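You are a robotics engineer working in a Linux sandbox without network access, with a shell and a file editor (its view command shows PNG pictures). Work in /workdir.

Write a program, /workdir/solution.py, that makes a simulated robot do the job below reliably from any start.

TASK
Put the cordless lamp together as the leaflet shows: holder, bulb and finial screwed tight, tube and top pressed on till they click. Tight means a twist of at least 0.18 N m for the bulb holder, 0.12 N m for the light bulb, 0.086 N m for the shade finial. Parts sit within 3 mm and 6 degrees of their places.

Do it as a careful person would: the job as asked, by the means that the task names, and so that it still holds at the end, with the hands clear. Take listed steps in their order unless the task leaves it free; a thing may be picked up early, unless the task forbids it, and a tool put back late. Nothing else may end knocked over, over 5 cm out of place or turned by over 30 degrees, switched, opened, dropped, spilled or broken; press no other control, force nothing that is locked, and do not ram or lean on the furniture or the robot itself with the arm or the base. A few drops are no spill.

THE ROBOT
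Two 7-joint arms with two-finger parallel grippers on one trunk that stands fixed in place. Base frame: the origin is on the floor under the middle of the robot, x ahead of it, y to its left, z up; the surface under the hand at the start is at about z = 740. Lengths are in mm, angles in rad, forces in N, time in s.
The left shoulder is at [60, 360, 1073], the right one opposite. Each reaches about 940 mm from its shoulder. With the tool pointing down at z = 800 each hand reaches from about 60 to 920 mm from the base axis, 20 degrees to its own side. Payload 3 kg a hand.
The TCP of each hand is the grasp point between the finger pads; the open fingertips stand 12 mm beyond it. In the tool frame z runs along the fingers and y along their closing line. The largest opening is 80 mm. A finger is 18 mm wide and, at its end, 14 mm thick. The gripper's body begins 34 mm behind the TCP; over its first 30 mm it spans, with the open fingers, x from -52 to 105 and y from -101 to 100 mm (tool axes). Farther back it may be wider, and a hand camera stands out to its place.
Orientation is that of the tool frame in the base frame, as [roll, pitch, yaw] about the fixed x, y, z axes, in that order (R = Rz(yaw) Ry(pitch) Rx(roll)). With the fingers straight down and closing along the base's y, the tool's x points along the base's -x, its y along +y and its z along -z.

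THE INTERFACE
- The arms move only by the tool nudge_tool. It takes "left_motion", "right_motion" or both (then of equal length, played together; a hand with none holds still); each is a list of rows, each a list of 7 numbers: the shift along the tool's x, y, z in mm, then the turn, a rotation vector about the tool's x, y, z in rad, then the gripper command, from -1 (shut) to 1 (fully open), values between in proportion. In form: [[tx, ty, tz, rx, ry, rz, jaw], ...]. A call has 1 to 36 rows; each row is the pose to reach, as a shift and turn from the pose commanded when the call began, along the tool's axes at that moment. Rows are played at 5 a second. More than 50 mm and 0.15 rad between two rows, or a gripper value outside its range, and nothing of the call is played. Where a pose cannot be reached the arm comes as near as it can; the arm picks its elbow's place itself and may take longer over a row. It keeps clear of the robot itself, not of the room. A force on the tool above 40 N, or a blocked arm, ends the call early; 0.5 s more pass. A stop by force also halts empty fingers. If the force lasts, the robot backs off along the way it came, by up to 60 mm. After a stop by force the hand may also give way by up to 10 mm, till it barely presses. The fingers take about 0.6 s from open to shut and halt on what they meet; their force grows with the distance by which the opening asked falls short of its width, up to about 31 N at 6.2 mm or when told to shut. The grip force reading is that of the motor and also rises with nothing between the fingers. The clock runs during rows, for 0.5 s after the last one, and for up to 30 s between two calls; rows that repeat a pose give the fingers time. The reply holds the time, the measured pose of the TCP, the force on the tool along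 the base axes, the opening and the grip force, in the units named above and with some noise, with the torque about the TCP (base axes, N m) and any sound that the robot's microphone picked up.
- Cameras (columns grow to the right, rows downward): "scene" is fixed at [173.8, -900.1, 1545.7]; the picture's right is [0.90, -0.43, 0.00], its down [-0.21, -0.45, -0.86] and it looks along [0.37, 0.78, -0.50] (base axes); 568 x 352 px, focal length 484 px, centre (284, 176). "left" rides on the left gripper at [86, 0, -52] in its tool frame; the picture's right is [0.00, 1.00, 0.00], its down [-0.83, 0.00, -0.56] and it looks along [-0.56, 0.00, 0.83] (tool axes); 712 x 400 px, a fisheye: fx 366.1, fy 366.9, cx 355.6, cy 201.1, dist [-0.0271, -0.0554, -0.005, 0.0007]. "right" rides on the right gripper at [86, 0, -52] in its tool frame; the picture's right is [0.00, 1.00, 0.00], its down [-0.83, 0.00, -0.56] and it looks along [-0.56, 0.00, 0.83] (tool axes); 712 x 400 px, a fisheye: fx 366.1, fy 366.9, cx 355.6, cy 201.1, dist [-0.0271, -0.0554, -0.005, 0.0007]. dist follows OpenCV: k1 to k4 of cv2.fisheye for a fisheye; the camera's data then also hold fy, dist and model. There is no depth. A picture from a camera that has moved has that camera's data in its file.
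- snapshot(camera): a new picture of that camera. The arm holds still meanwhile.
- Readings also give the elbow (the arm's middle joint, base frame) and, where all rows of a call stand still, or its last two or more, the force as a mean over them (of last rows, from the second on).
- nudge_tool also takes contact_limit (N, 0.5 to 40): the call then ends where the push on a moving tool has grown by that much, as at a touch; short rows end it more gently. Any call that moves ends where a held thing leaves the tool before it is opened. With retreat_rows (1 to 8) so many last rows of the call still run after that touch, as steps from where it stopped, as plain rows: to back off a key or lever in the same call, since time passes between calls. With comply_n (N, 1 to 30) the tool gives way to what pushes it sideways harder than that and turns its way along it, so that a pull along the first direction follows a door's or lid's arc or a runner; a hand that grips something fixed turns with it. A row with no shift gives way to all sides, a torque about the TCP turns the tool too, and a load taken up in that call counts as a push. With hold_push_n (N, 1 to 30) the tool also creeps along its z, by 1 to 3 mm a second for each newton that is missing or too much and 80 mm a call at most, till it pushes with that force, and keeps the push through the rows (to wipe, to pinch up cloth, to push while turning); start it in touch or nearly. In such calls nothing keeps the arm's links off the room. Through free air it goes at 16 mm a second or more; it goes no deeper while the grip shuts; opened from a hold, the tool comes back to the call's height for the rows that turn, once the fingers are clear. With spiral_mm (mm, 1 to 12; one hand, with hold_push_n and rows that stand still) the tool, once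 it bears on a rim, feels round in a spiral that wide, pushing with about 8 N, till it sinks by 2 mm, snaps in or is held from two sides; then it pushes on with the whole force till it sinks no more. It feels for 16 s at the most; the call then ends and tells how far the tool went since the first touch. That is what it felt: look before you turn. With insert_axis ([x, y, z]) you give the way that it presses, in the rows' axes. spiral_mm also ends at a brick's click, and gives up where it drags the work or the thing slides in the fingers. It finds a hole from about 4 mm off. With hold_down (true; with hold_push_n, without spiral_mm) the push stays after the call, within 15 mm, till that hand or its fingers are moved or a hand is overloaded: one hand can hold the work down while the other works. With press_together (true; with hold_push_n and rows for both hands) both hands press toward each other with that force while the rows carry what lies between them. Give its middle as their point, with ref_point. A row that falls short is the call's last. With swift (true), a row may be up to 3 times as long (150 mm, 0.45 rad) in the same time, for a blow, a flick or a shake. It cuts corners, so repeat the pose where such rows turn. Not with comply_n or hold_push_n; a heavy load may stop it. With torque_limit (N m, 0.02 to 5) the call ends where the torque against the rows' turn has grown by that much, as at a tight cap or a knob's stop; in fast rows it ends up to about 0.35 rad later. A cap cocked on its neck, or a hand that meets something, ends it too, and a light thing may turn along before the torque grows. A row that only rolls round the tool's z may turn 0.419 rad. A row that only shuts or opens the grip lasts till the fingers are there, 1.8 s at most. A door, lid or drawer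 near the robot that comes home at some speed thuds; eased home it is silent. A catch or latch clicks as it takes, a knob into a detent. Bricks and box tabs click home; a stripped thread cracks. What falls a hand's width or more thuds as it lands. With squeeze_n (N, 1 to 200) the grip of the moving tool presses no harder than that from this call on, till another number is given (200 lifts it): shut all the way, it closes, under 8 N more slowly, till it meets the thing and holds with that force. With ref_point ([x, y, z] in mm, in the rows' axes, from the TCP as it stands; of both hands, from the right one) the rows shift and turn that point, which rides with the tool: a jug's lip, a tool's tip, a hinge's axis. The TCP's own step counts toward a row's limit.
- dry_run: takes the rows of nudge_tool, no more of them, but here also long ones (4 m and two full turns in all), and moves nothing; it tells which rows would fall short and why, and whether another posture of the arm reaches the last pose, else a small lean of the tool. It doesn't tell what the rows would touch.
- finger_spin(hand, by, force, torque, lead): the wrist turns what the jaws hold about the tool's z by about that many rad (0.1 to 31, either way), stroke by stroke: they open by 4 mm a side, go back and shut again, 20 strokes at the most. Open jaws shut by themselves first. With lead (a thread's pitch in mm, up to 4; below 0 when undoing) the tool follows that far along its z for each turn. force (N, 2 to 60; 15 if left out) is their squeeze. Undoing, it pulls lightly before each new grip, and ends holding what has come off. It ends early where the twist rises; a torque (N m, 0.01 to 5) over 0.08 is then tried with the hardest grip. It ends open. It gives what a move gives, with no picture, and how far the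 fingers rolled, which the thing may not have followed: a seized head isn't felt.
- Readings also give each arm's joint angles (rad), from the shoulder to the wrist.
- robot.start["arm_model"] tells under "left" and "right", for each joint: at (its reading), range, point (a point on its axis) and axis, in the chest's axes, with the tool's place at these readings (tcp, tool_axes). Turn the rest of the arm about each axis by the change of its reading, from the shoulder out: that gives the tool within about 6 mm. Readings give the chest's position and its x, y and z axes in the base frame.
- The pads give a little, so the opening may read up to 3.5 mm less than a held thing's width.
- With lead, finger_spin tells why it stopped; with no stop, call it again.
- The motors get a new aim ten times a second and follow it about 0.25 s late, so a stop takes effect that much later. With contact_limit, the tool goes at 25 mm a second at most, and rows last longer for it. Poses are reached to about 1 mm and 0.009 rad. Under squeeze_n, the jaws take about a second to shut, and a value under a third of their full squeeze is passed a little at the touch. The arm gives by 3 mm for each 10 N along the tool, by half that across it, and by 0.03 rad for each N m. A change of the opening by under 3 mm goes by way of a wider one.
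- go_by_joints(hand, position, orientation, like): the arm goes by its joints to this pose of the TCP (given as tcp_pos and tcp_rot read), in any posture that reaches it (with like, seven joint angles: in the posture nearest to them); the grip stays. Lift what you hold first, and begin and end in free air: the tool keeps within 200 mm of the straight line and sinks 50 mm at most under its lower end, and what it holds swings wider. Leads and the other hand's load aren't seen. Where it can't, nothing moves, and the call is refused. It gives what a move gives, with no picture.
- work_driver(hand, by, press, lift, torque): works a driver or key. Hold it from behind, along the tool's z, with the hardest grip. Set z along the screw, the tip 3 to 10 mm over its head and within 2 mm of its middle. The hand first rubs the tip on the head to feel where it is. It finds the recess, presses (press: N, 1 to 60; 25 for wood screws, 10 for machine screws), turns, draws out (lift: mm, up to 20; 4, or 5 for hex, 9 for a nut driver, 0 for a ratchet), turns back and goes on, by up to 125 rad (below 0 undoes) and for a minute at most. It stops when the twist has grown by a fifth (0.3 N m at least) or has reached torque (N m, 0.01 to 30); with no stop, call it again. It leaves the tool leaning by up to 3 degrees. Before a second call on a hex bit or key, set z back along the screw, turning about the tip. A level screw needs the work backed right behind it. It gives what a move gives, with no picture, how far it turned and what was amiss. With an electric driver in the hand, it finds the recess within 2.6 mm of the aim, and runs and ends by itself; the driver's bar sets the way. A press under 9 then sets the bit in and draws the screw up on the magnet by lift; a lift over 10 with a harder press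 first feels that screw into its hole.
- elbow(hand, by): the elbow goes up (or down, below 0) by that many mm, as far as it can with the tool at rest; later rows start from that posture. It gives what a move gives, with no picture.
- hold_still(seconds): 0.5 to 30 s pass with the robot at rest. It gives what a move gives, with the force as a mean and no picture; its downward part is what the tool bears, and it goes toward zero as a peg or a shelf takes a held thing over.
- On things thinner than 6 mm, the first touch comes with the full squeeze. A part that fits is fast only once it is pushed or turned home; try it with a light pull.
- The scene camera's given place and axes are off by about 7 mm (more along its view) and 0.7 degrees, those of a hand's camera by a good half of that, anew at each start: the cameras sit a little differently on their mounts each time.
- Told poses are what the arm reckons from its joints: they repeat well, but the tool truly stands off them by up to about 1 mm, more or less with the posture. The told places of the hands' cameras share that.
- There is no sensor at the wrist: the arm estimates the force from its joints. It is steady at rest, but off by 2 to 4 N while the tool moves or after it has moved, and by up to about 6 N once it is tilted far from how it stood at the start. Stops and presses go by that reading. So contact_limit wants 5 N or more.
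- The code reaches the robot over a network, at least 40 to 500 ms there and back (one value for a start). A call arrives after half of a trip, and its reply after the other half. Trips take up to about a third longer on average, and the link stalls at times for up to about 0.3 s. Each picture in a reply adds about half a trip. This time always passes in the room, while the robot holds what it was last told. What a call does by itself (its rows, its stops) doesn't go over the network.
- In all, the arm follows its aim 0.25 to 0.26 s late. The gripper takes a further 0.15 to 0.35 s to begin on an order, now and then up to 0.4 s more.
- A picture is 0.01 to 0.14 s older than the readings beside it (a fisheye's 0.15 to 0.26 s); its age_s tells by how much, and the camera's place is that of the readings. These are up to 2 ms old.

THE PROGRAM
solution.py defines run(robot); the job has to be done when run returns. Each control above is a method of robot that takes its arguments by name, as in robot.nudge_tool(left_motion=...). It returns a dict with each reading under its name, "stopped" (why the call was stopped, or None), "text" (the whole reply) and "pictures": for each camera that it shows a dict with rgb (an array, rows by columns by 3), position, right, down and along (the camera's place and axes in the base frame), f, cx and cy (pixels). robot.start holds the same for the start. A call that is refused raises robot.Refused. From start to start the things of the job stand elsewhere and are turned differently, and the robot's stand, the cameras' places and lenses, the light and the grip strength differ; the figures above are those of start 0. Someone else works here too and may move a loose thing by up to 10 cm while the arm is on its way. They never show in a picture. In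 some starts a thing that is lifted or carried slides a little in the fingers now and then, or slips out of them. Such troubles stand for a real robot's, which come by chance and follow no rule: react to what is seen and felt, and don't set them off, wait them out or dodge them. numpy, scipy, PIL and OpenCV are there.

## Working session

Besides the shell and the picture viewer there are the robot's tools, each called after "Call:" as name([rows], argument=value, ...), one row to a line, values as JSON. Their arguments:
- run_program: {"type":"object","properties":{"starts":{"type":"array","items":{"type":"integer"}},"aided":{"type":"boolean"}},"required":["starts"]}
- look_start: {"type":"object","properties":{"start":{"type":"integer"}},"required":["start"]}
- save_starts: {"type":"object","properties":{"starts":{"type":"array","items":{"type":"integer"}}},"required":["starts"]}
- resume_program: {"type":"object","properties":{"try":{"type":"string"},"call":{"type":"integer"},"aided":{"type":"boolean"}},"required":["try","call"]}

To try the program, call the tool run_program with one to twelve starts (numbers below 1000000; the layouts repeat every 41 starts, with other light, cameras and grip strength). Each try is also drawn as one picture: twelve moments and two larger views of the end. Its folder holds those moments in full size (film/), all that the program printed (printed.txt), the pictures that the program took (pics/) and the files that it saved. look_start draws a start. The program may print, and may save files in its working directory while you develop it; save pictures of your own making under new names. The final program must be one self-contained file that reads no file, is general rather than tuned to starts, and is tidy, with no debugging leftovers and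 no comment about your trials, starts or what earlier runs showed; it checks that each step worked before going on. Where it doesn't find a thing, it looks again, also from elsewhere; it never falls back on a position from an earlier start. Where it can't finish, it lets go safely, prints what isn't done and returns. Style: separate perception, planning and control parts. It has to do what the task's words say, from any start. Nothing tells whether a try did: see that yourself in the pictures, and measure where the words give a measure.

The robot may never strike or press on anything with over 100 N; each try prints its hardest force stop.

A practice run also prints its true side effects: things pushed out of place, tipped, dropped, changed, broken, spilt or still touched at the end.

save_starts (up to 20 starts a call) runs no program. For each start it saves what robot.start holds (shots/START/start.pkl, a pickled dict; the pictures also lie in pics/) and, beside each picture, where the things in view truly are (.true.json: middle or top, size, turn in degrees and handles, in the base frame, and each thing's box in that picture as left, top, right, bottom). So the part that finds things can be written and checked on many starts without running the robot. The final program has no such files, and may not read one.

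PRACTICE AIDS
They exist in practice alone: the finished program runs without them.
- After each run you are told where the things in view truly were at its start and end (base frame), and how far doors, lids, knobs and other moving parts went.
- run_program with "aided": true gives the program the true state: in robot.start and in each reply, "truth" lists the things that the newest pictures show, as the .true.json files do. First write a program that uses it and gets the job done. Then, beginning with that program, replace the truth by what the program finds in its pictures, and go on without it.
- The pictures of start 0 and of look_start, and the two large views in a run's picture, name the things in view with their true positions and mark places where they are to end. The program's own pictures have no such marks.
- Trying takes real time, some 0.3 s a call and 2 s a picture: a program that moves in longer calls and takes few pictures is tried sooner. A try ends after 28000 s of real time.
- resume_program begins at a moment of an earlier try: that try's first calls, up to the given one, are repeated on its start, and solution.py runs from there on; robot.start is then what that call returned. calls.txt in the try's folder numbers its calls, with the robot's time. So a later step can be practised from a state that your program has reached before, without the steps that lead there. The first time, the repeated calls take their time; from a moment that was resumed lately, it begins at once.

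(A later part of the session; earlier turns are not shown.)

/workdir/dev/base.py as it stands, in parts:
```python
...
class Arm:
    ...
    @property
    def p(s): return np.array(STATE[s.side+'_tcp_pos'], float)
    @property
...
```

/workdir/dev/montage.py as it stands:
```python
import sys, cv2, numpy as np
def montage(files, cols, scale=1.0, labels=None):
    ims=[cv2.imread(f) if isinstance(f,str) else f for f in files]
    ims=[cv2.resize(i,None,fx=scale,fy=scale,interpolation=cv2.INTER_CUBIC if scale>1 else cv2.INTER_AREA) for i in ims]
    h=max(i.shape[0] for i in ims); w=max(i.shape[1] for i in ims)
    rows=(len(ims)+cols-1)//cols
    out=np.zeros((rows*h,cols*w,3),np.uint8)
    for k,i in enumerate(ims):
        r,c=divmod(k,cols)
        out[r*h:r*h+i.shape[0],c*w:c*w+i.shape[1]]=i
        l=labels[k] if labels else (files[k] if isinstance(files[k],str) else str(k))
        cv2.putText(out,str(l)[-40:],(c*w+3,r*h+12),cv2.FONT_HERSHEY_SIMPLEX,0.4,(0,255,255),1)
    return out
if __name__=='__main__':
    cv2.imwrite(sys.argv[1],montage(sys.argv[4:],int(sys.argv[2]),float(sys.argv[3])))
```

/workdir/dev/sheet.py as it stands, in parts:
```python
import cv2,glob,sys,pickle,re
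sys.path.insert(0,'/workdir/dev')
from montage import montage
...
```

View /workdir/view/a.png

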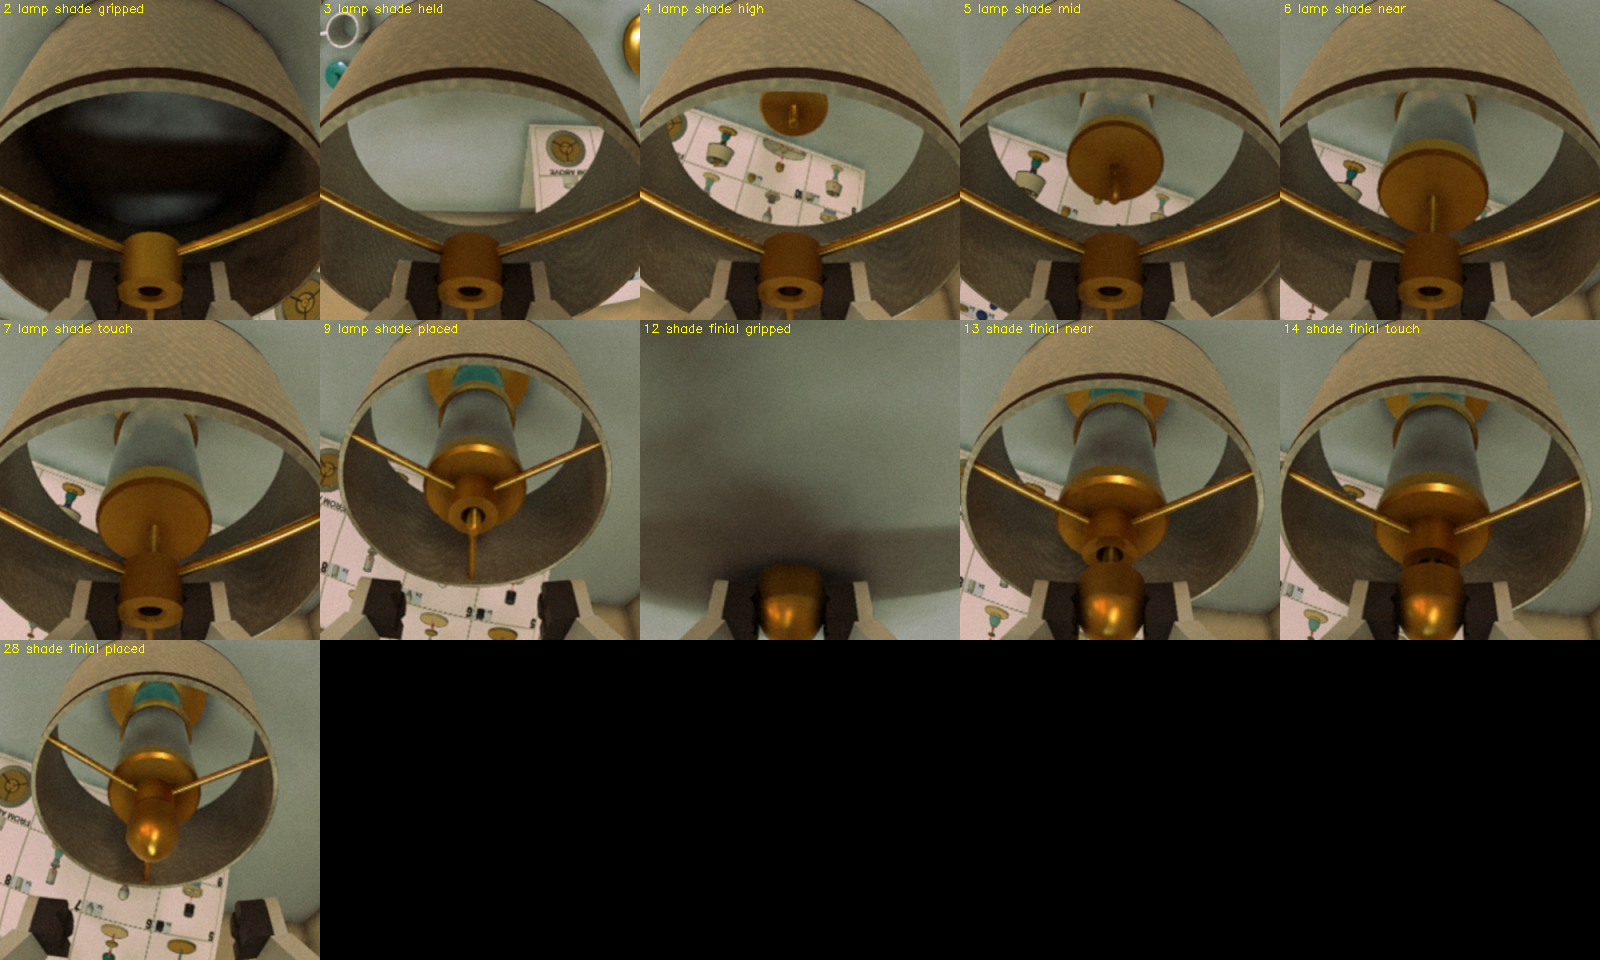

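```bash
cd /workdir; head -8 runs/008_start13/printed.txt | cut -c1-330; cat > dev/rect.py <<'E'
import cv2,sys,pickle,numpy as np
sys.path.insert(0,'/workdir/dev')
from montage import montage
def project(p,P):
    A=np.array([p['right'],p['down'],p['along']]); q=(P-p['position'])@A.T
    r=np.hypot(q[...,0],q[...,1])+1e-9; th=np.arctan2(r,q[...,2]); k=p['dist']; t2=th*th
    td=th*(1+t2*(k[0]+t2*(k[1]+t2*(k[2]+t2*k[3]))))
    return np.stack([p['f']*td*q[...,0]/r+p['cx'],p['fy']*td*q[...,1]/r+p['cy']],-1)
if __name__=='__main__':
  M=pickle.load(open('runs/005_start13/log.pkl','rb'))
  ims=[];lab=[]
  for p in M:
    if not p['tag'].endswith('side') or p['tag'][:4] in('seat','shad','opal'): continue
    h='left' if p['side']=='right' else 'right'
    t=np.array(p['state'][h+'_tcp_pos'])
    k=8
    a,b=np.meshgrid(np.arange(-36*k,36*k)/k,np.arange(40*k,-62*k,-1)/k)
    P=t+a[...,None]*[1,0,0]+b[...,None]*[0,0,1]
    uv=project(p,P).astype('float32')
    im=cv2.remap((255*(p['rgb'][...,::-1]/255.)**0.7).astype('uint8'),uv[...,0],uv[...,1],cv2.INTER_CUBIC)
    for x in range(-35,36,5): cv2.line(im,((x+36)*k,0),((x+36)*k,im.shape[0]),(255,255,0) if x%10==0 else (160,160,0),1)
    for z in range(-60,40,5):
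        cv2.line(im,(0,(40-z)*k),(im.shape[1],(40-z)*k),(255,255,0) if z%10==0 else (160,160,0),1); cv2.putText(im,str(z),(0,(40-z)*k),0,0.4,(255,255,255))
    ims.append(im);lab.append(p['tag']+' %.0f'%np.linalg.norm(t-p['position']))
  cv2.imwrite('view/a.png',montage(ims[:4]+ims[4:5],3,1,lab))
E
python3 dev/rect.py
```

```text
[253.3] left finger_spin {'hand': 'left', 'by': 2, 'force': 20, 'torque': 0.25, 'lead': 1.0} -> [677.6 -50.1 909.4] F [0.1, -0.6, -0.9] T [0.0, -0.11, 0.04] w 42.6 0.0 the twist at the wrist rose to the torque asked for ['fingers rolled: 0.017', 'strokes: 2', 'stopped: the twist at the wrist rose to the torque asked for']
   TRUTH bulb holder [678.0, -50.0, 898.0] [882.0, 914.0] yaw -59.0 tilt 0
   TRUTH lamp foot [678.0, -50.0, 816.0] [740.0, 892.0] yaw -90.0 tilt 0
   TRUTH gallery dish [678.0, -50.0, 885.0] [878.0, 892.0] yaw -50.0 tilt 0
[267.6] left finger_spin {'hand': 'left', 'by': 2, 'force': 20, 'torque': 0.3, 'lead': 1.0} -> [677.5 -49.4 909.5] F [-0.1, -2.7, -0.9] T [0.31, -0.08, 0.18] w 42.8 0.0 the twist at the wrist rose to the torque asked for ['fingers rolled: 0.367', 'strokes: 2', 'stopped: the twist at the wrist rose to the torque asked for']
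   TRUTH bulb holder [678.0, -50.0, 898.0] [882.0, 914.0] yaw -66.0 tilt 0
   TRUTH lamp foot [678.0, -50.0, 816.0] [740.0, 892.0] yaw -90.0 tilt 0
   TRUTH gallery dish [678.0, -50.0, 885.0] [878.0, 892.0] yaw -51.0 tilt 0
```

View /workdir/view/a.png

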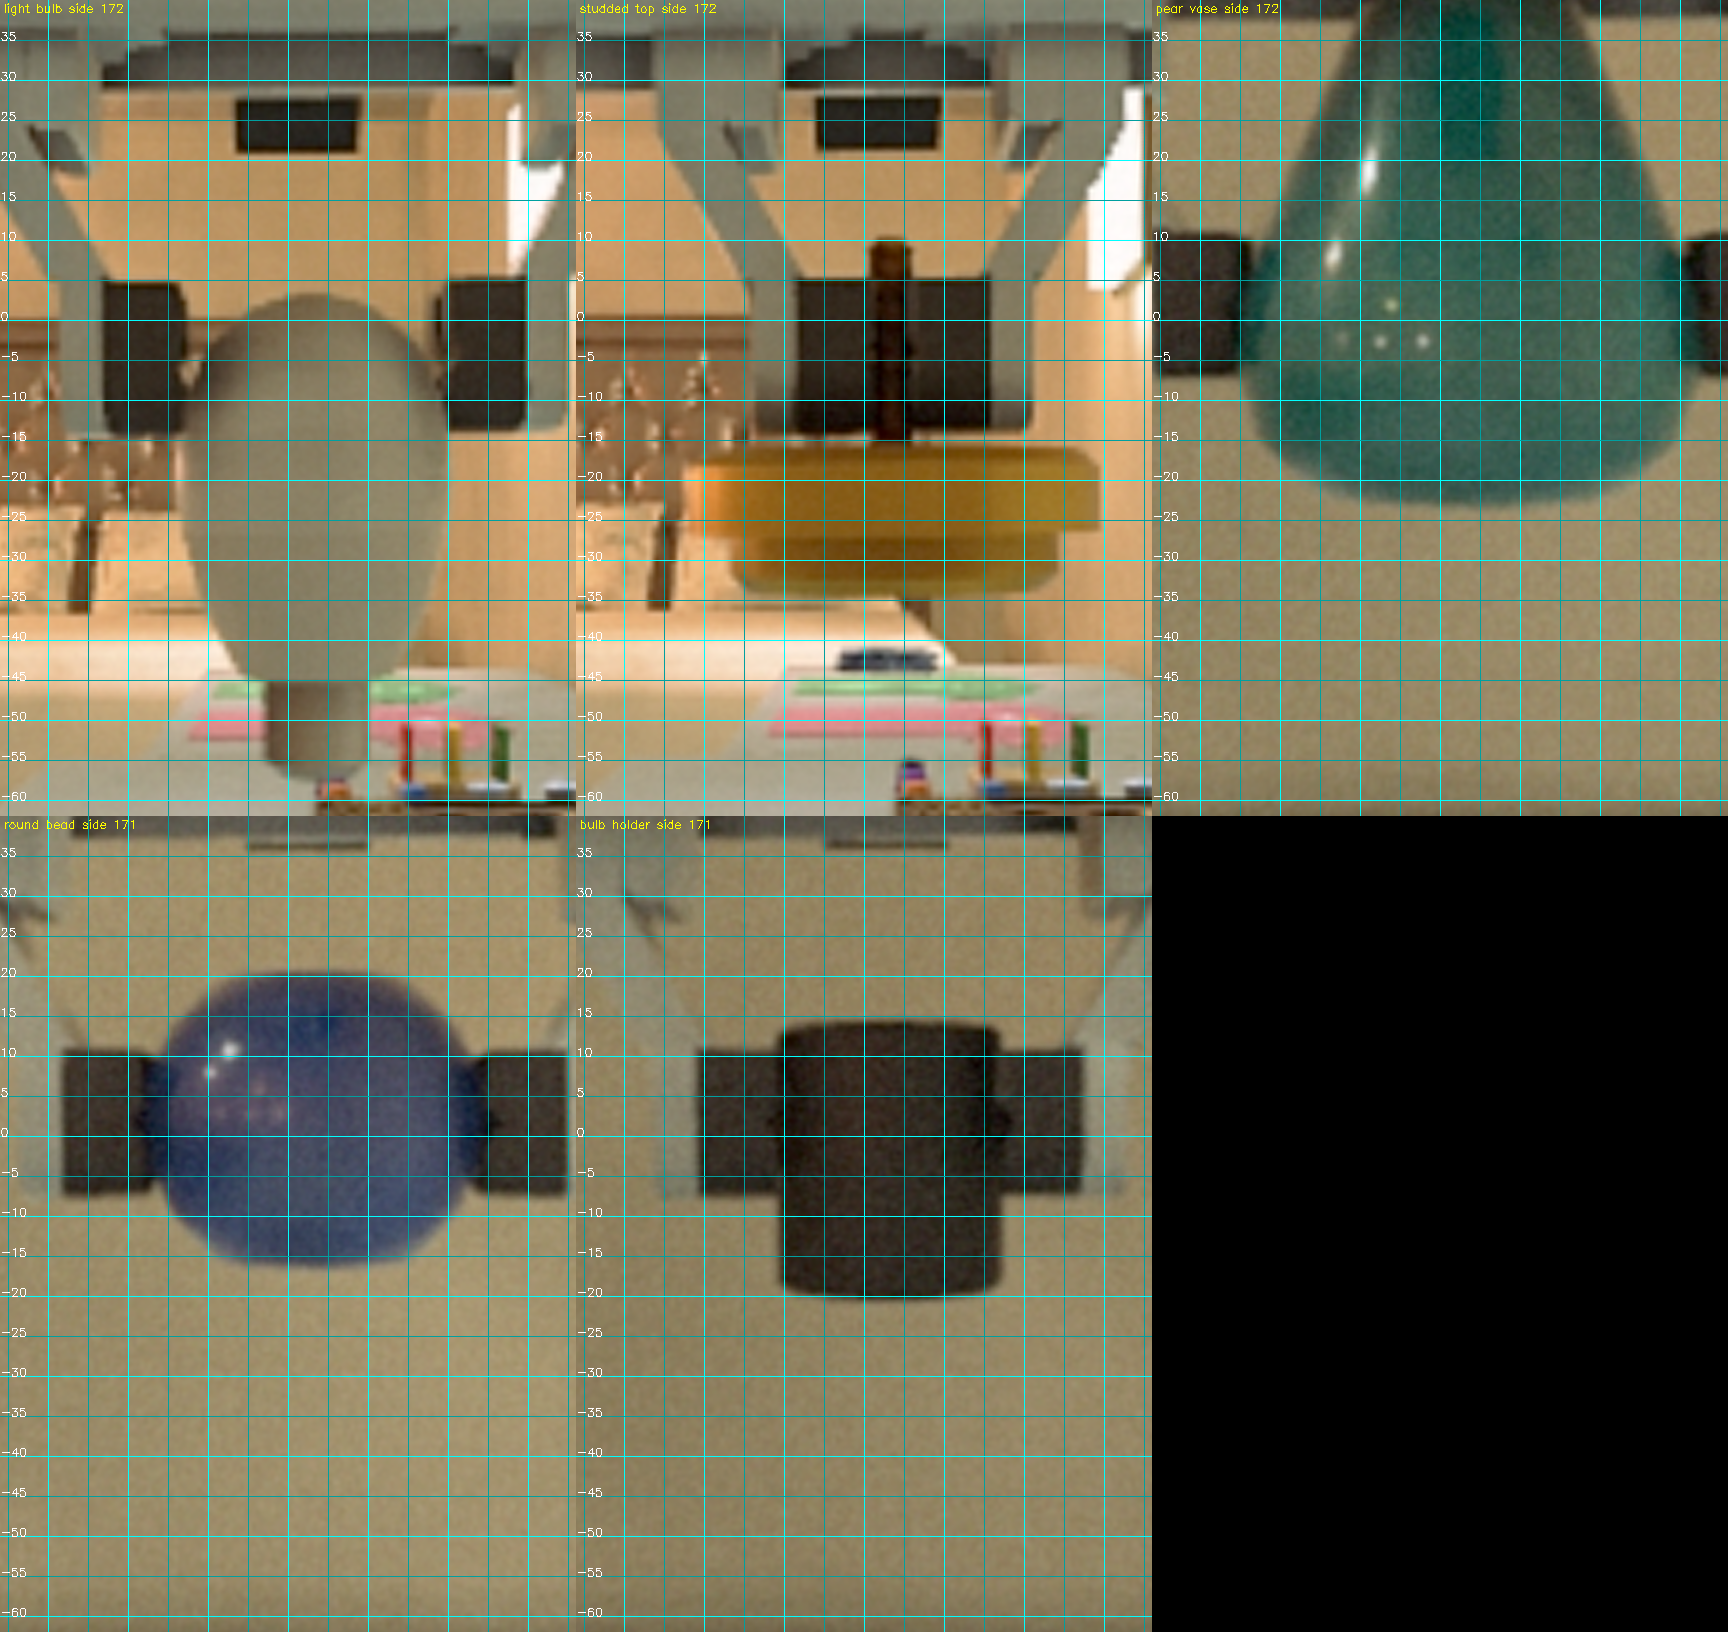

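```bash
cd /workdir; ls; ls dev runs shots view | head -120; cat dev/base.py
```

```text
dev
pics
runs
shots
solution.py
start0
view
dev:
base.py
layouts.py
montage.py
rect.py
sheet.py

runs:
002_start13
003_start13
004_start13
005_start13
006_start13
007_start13
008_start13
009_start13
010_start13

shots:
0
1
10
11
12
13
14
15
16
17
18
19
2
3
4
5
6
7
8
9

view:
a.png
b.png
c.png
import numpy as np, cv2, os, sys, time, pickle
from scipy.spatial.transform import Rotation as Rot
np.set_printoptions(precision=2,suppress=True)
def rpy(r): return Rot.from_euler('xyz', r).as_matrix()
DOWN = np.array([[-1.,0,0],[0,1,0],[0,0,-1]])
def Rz(a): return Rot.from_rotvec([0,0,a]).as_matrix()
def Ry(a): return Rot.from_rotvec([0,a,0]).as_matrix()
def Rx(a): return Rot.from_rotvec([a,0,0]).as_matrix()
CAM = np.array([86,0,-52.])
LOG=[]
STATE={}
TRUTH={}
def note(r):
    STATE.update({k:v for k,v in r.items() if k not in('pictures','truth')})
    for t in r.get('truth',[]): TRUTH[t['name']]=t
def extra(r):
    keys=('clock','left_','right_','chest','stops so far','left joints','right joints')
    return [l for l in r['text'].split('\n') if not l.startswith(keys)]
class Arm:
    def __init__(s, robot, side):
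        if not STATE: note(robot.start)
        s.robot, s.side = robot, side
        s.jaw = 1.0 if STATE[side+'_grasp_force']<3 else -1.0
        s.sync()
    def sync(s): s.cp, s.cR = s.p, s.R
    @property
    def p(s): return np.array(STATE[s.side+'_tcp_pos'], float)
    @property
    def R(s): return rpy(STATE[s.side+'_tcp_rot'])
    @property
    def w(s): return STATE[s.side+'_gripper_width']
    def show(s,tag,r):
        print(f"[{STATE['clock']}]",s.side,tag,'->',s.p,'F',STATE[s.side+'_force'],'T',STATE[s.side+'_torque'],'w',s.w,STATE[s.side+'_grasp_force'],r['stopped'],extra(r))
    def go(s, p, R=None, step=40, settle=1, **kw):
        p0, R0 = s.cp, s.cR
        R = R0 if R is None else R
        p=np.array(p,float)
        d = R0.T @ (p - p0)
        w = Rot.from_matrix(R0.T @ R).as_rotvec()
        n = max(1, int(np.ceil(max(np.linalg.norm(d)/step, np.linalg.norm(w)/0.13))))
        rows = [list(map(float,[*(d*k/n), *(w*k/n), s.jaw])) for k in range(1, n+1)]
        rows+=[rows[-1]]*settle
        r = s.robot.nudge_tool(**{s.side+'_motion': rows}, **kw); note(r)
        s.cp,s.cR=p,R
        if r['stopped'] or 'hold_push_n' in kw or 'comply_n' in kw or 'out of reach' in r['text']: s.sync()
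        elif np.linalg.norm(STATE[s.side+'_force'])<5:
            s.cp=s.cp+0.4*(s.p-s.cp); s.cR=s.cR@Rot.from_rotvec(0.4*Rot.from_matrix(s.cR.T@s.R).as_rotvec()).as_matrix()
        s.show(f'go {p} {kw}',r)
        return r
    def dz(s,d,**kw): return s.go(s.cp+[0,0,d],**kw)
    def grip(s,width=None,**kw):
        s.jaw=-1.0 if width is None else width/40-1
        r=s.robot.nudge_tool(**{s.side+'_motion': [[0,0,0,0,0,0,s.jaw]]}, **kw); note(r)
        if r['stopped']: s.sync()
        s.show(f'grip {width} {kw}',r); return r
    def call(s,name,**kw):
        r=getattr(s.robot,name)(**kw); note(r); s.show(f'{name} {kw}',r); return r
    def snap(s,tag='',cam=None):
        r = s.robot.snapshot(camera=cam or s.side); note(r)
        p=dict(r['pictures'][cam or s.side]); p.update(tag=tag,side=cam or s.side,state=dict(STATE),truth=r.get('truth'))
        LOG.append(p)
        return p
def save(): pickle.dump(LOG,open('log.pkl','wb'))

def tr(n): t=TRUTH[n]; print('   TRUTH',n,t['centre'],t['foot_top_z'],'yaw',t['yaw'],'tilt',t['tilt'])
def pick(a,n,z,yaw,up=960,open_=80):
    a.jaw=open_/40-1
    for k in range(3):
        x,y,_=TRUTH[n]['centre']
        if k==0: a.go([a.cp[0],a.cp[1],max(up,a.cp[2])]); a.go([x,y,up],Rz(yaw)@DOWN)
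        a.go([x,y,TRUTH[n]['foot_top_z'][1]+20],Rz(yaw)@DOWN); a.snap(n+' over')
        if np.hypot(x-TRUTH[n]['centre'][0],y-TRUTH[n]['centre'][1])<2: break
    a.go([x,y,z],Rz(yaw)@DOWN,step=15); a.snap(n+' at')
    a.grip(); a.snap(n+' gripped'); off=a.p-[x,y,740]; off_t=a.R.T@np.array([-off[0],-off[1],0]); off_t[1]=0
    a.go([x,y,up],Rz(yaw)@DOWN)
    return off[2],off_t
def park(a): 
    a.go([a.cp[0],a.cp[1],max(1050,a.cp[2])]); a.go([450,350 if a.side=='left' else -350,1050],DOWN)
```

```bash
cd /workdir; cat dev/rect.py dev/layouts.py dev/sheet.py dev/montage.py; cat solution.py | tail -80
```

```text
import cv2,sys,pickle,numpy as np
sys.path.insert(0,'/workdir/dev')
from montage import montage
def project(p,P):
    A=np.array([p['right'],p['down'],p['along']]); q=(P-p['position'])@A.T
    r=np.hypot(q[...,0],q[...,1])+1e-9; th=np.arctan2(r,q[...,2]); k=p['dist']; t2=th*th
    td=th*(1+t2*(k[0]+t2*(k[1]+t2*(k[2]+t2*k[3]))))
    return np.stack([p['f']*td*q[...,0]/r+p['cx'],p['fy']*td*q[...,1]/r+p['cy']],-1)
if __name__=='__main__':
  M=pickle.load(open('runs/005_start13/log.pkl','rb'))
  ims=[];lab=[]
  for p in M:
    if not p['tag'].endswith('side') or p['tag'][:4] in('seat','shad','opal'): continue
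    h='left' if p['side']=='right' else 'right'
    t=np.array(p['state'][h+'_tcp_pos'])
    k=8
    a,b=np.meshgrid(np.arange(-36*k,36*k)/k,np.arange(40*k,-62*k,-1)/k)
    P=t+a[...,None]*[1,0,0]+b[...,None]*[0,0,1]
    uv=project(p,P).astype('float32')
    im=cv2.remap((255*(p['rgb'][...,::-1]/255.)**0.7).astype('uint8'),uv[...,0],uv[...,1],cv2.INTER_CUBIC)
    for x in range(-35,36,5): cv2.line(im,((x+36)*k,0),((x+36)*k,im.shape[0]),(255,255,0) if x%10==0 else (160,160,0),1)
    for z in range(-60,40,5):
        cv2.line(im,(0,(40-z)*k),(im.shape[1],(40-z)*k),(255,255,0) if z%10==0 else (160,160,0),1); cv2.putText(im,str(z),(0,(40-z)*k),0,0.4,(255,255,255))
    ims.append(im);lab.append(p['tag']+' %.0f'%np.linalg.norm(t-p['position']))
  cv2.imwrite('view/a.png',montage(ims[:4]+ims[4:5],3,1,lab))
import json,pickle,numpy as np
NAMES=['lamp foot','seat disc','pear vase','spacer ring','round bead','gallery dish','bulb holder','light bulb','opal tube','studded top','lamp shade','shade finial']
def truth(s):
    T={}
    for c in ['scene','right','left']:
        for t in json.load(open(f'/workdir/shots/{s}/pics/000_{c}.true.json'))['things']: T[t['name']]=t
    return T
if __name__=='__main__':
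    print('   '+' '.join(f'{n[-8:]:>9}' for n in NAMES))
    for s in range(20):
        T=truth(s)
        o=[]
        for n in NAMES:
            if n not in T: o.append('    -    '); continue
            c=np.array(T[n]['centre'][:2])
            o.append('%4d/%-4d'%(np.linalg.norm(c-[60,360]),np.linalg.norm(c-[60,-360])))
        print('%2d'%s,' '.join(o))
    print('relative to foot')
    for s in range(20):
        T=truth(s)
        if 'lamp foot' not in T: continue
        f=np.array(T['lamp foot']['centre'][:2])
        print('%2d'%s,' '.join('%4d,%-4d'%tuple(np.array(T[n]['centre'][:2])-(f if n!='lamp foot' else 0)) if n in T else '    -    ' for n in NAMES), [(n,list(np.array(T[n]['centre'][:2])-f)) for n in ('leaflet',) if n in T])
import cv2,glob,sys,pickle,re
sys.path.insert(0,'/workdir/dev')
from montage import montage
L=pickle.load(open(sys.argv[1]+'/log.pkl','rb'))
S=[(i,p) for i,p in enumerate(L) if re.search(sys.argv[2],p['tag'])]
cv2.imwrite(sys.argv[3] if len(sys.argv)>3 else 'view/a.png',montage([p['rgb'][:,156:556,::-1].copy() for i,p in S],int(sys.argv[4]) if len(sys.argv)>4 else 5,float(sys.argv[5]) if len(sys.argv)>5 else 0.8,[f"{i} {p['tag']}" for i,p in S]))
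import sys, cv2, numpy as np
def montage(files, cols, scale=1.0, labels=None):
    ims=[cv2.imread(f) if isinstance(f,str) else f for f in files]
    ims=[cv2.resize(i,None,fx=scale,fy=scale,interpolation=cv2.INTER_CUBIC if scale>1 else cv2.INTER_AREA) for i in ims]
    h=max(i.shape[0] for i in ims); w=max(i.shape[1] for i in ims)
    rows=(len(ims)+cols-1)//cols
    out=np.zeros((rows*h,cols*w,3),np.uint8)
    for k,i in enumerate(ims):
        r,c=divmod(k,cols)
        out[r*h:r*h+i.shape[0],c*w:c*w+i.shape[1]]=i
        l=labels[k] if labels else (files[k] if isinstance(files[k],str) else str(k))
        cv2.putText(out,str(l)[-40:],(c*w+3,r*h+12),cv2.FONT_HERSHEY_SIMPLEX,0.4,(0,255,255),1)
    return out
if __name__=='__main__':
    cv2.imwrite(sys.argv[1],montage(sys.argv[4:],int(sys.argv[2]),float(sys.argv[3])))
    @property
    def R(s): return rpy(STATE[s.side+'_tcp_rot'])
    @property
    def w(s): return STATE[s.side+'_gripper_width']
    def show(s,tag,r):
        print(f"[{STATE['clock']}]",s.side,tag,'->',s.p,'F',STATE[s.side+'_force'],'T',STATE[s.side+'_torque'],'w',s.w,STATE[s.side+'_grasp_force'],r['stopped'],extra(r))
    def go(s, p, R=None, step=40, settle=1, **kw):
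        p0, R0 = s.cp, s.cR
        R = R0 if R is None else R
        p=np.array(p,float)
        d = R0.T @ (p - p0)
        w = Rot.from_matrix(R0.T @ R).as_rotvec()
        n = max(1, int(np.ceil(max(np.linalg.norm(d)/step, np.linalg.norm(w)/0.13))))
        rows = [list(map(float,[*(d*k/n), *(w*k/n), s.jaw])) for k in range(1, n+1)]
        rows+=[rows[-1]]*settle
        r = s.robot.nudge_tool(**{s.side+'_motion': rows}, **kw); note(r)
        s.cp,s.cR=p,R
        if r['stopped'] or 'hold_push_n' in kw or 'comply_n' in kw or 'out of reach' in r['text']: s.sync()
        elif np.linalg.norm(STATE[s.side+'_force'])<5:
            s.cp=s.cp+0.4*(s.p-s.cp); s.cR=s.cR@Rot.from_rotvec(0.4*Rot.from_matrix(s.cR.T@s.R).as_rotvec()).as_matrix()
        s.show(f'go {p} {kw}',r)
        return r
    def dz(s,d,**kw): return s.go(s.cp+[0,0,d],**kw)
    def grip(s,width=None,**kw):
        s.jaw=-1.0 if width is None else width/40-1
        r=s.robot.nudge_tool(**{s.side+'_motion': [[0,0,0,0,0,0,s.jaw]]}, **kw); note(r)
        if r['stopped']: s.sync()
        s.show(f'grip {width} {kw}',r); return r
    def call(s,name,**kw):
        r=getattr(s.robot,name)(**kw); note(r); s.show(f'{name} {kw}',r); return r
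    def snap(s,tag='',cam=None):
        r = s.robot.snapshot(camera=cam or s.side); note(r)
        p=dict(r['pictures'][cam or s.side]); p.update(tag=tag,side=cam or s.side,state=dict(STATE),truth=r.get('truth'))
        LOG.append(p)
        return p
def save(): pickle.dump(LOG,open('log.pkl','wb'))

def tr(n): t=TRUTH[n]; print('   TRUTH',n,t['centre'],t['foot_top_z'],'yaw',t['yaw'],'tilt',t['tilt'])
def pick(a,n,z,yaw,up=960,open_=80):
    a.jaw=open_/40-1
    for k in range(3):
        x,y,_=TRUTH[n]['centre']
        if k==0: a.go([a.cp[0],a.cp[1],max(up,a.cp[2])]); a.go([x,y,up],Rz(yaw)@DOWN)
        a.go([x,y,TRUTH[n]['foot_top_z'][1]+20],Rz(yaw)@DOWN); a.snap(n+' over')
        if np.hypot(x-TRUTH[n]['centre'][0],y-TRUTH[n]['centre'][1])<2: break
    a.go([x,y,z],Rz(yaw)@DOWN,step=15); a.snap(n+' at')
    a.grip(); a.snap(n+' gripped'); off=a.p-[x,y,740]; off_t=a.R.T@np.array([-off[0],-off[1],0]); off_t[1]=0
    a.go([x,y,up],Rz(yaw)@DOWN)
    return off[2],off_t
def park(a): 
    a.go([a.cp[0],a.cp[1],max(1050,a.cp[2])]); a.go([450,350 if a.side=='left' else -350,1050],DOWN)
def run(robot):
  try:
    L,R=Arm(robot,'left'),Arm(robot,'right')
    F=np.array([678.6,-50,0.])
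    a=R; n='lamp shade'
    a.dz(40)
    TRUTH.setdefault(n,dict(centre=[709,-347,756],foot_top_z=[740,848]))
    TRUTH.setdefault('shade finial',dict(centre=[389,-206,756],foot_top_z=[740,768]))
    Rp=Rz(0.4)@DOWN
    h,off=pick(a,n,847,0,up=1135,open_=50)
    a.snap(n+' held'); tr(n)
    c=F-Rp@off
    a.go(c+[0,0,1135],Rp); a.snap(n+' high'); a.go(c+[0,0,1060],Rp,step=15); a.snap(n+' mid'); a.go(c+[0,0,1035],Rp,step=15); a.snap(n+' near'); tr(n)
    r=a.go(c+[0,0,995],Rp,step=1.5,contact_limit=6); a.snap(n+' touch'); tr(n)
    if a.p[2]>1012:
        a.go(a.cp,hold_push_n=8,spiral_mm=4); a.snap(n+' spiral'); tr(n)
    a.grip(50); a.dz(50); a.sync(); a.snap(n+' placed'); tr(n)
    n='shade finial'
    h,off=pick(a,n,758,0,up=1070)
    c=F-Rp@off
    a.go(c+[0,0,1070],Rp); a.go(c+[0,0,1009+h+5],Rp,step=15); a.snap(n+' near')
    r=a.go(c+[0,0,1009+h-12],Rp,step=1.5,contact_limit=6); a.snap(n+' touch'); tr(n)
    for k in range(7):
        r=a.call('finger_spin',hand='right',by=6.28,force=20,torque=0.13,lead=1.0); a.sync(); a.snap(n+' spun'); tr(n); tr('bulb holder'); tr('studded top'); tr('opal tube'); tr('lamp shade')
        if r['stopped']: break
    for tq in (0.13,0.16,0.2,0.25,0.3,0.4):
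        r=a.call('finger_spin',hand='right',by=2,force=20,torque=tq,lead=1.0); a.sync(); a.snap(n+' spun'); tr(n); tr('bulb holder'); tr('studded top'); tr('opal tube'); tr('lamp shade')
    a.jaw=0.5; a.dz(50); a.go(a.cp,Rp); a.snap(n+' placed')
  finally: save()
```

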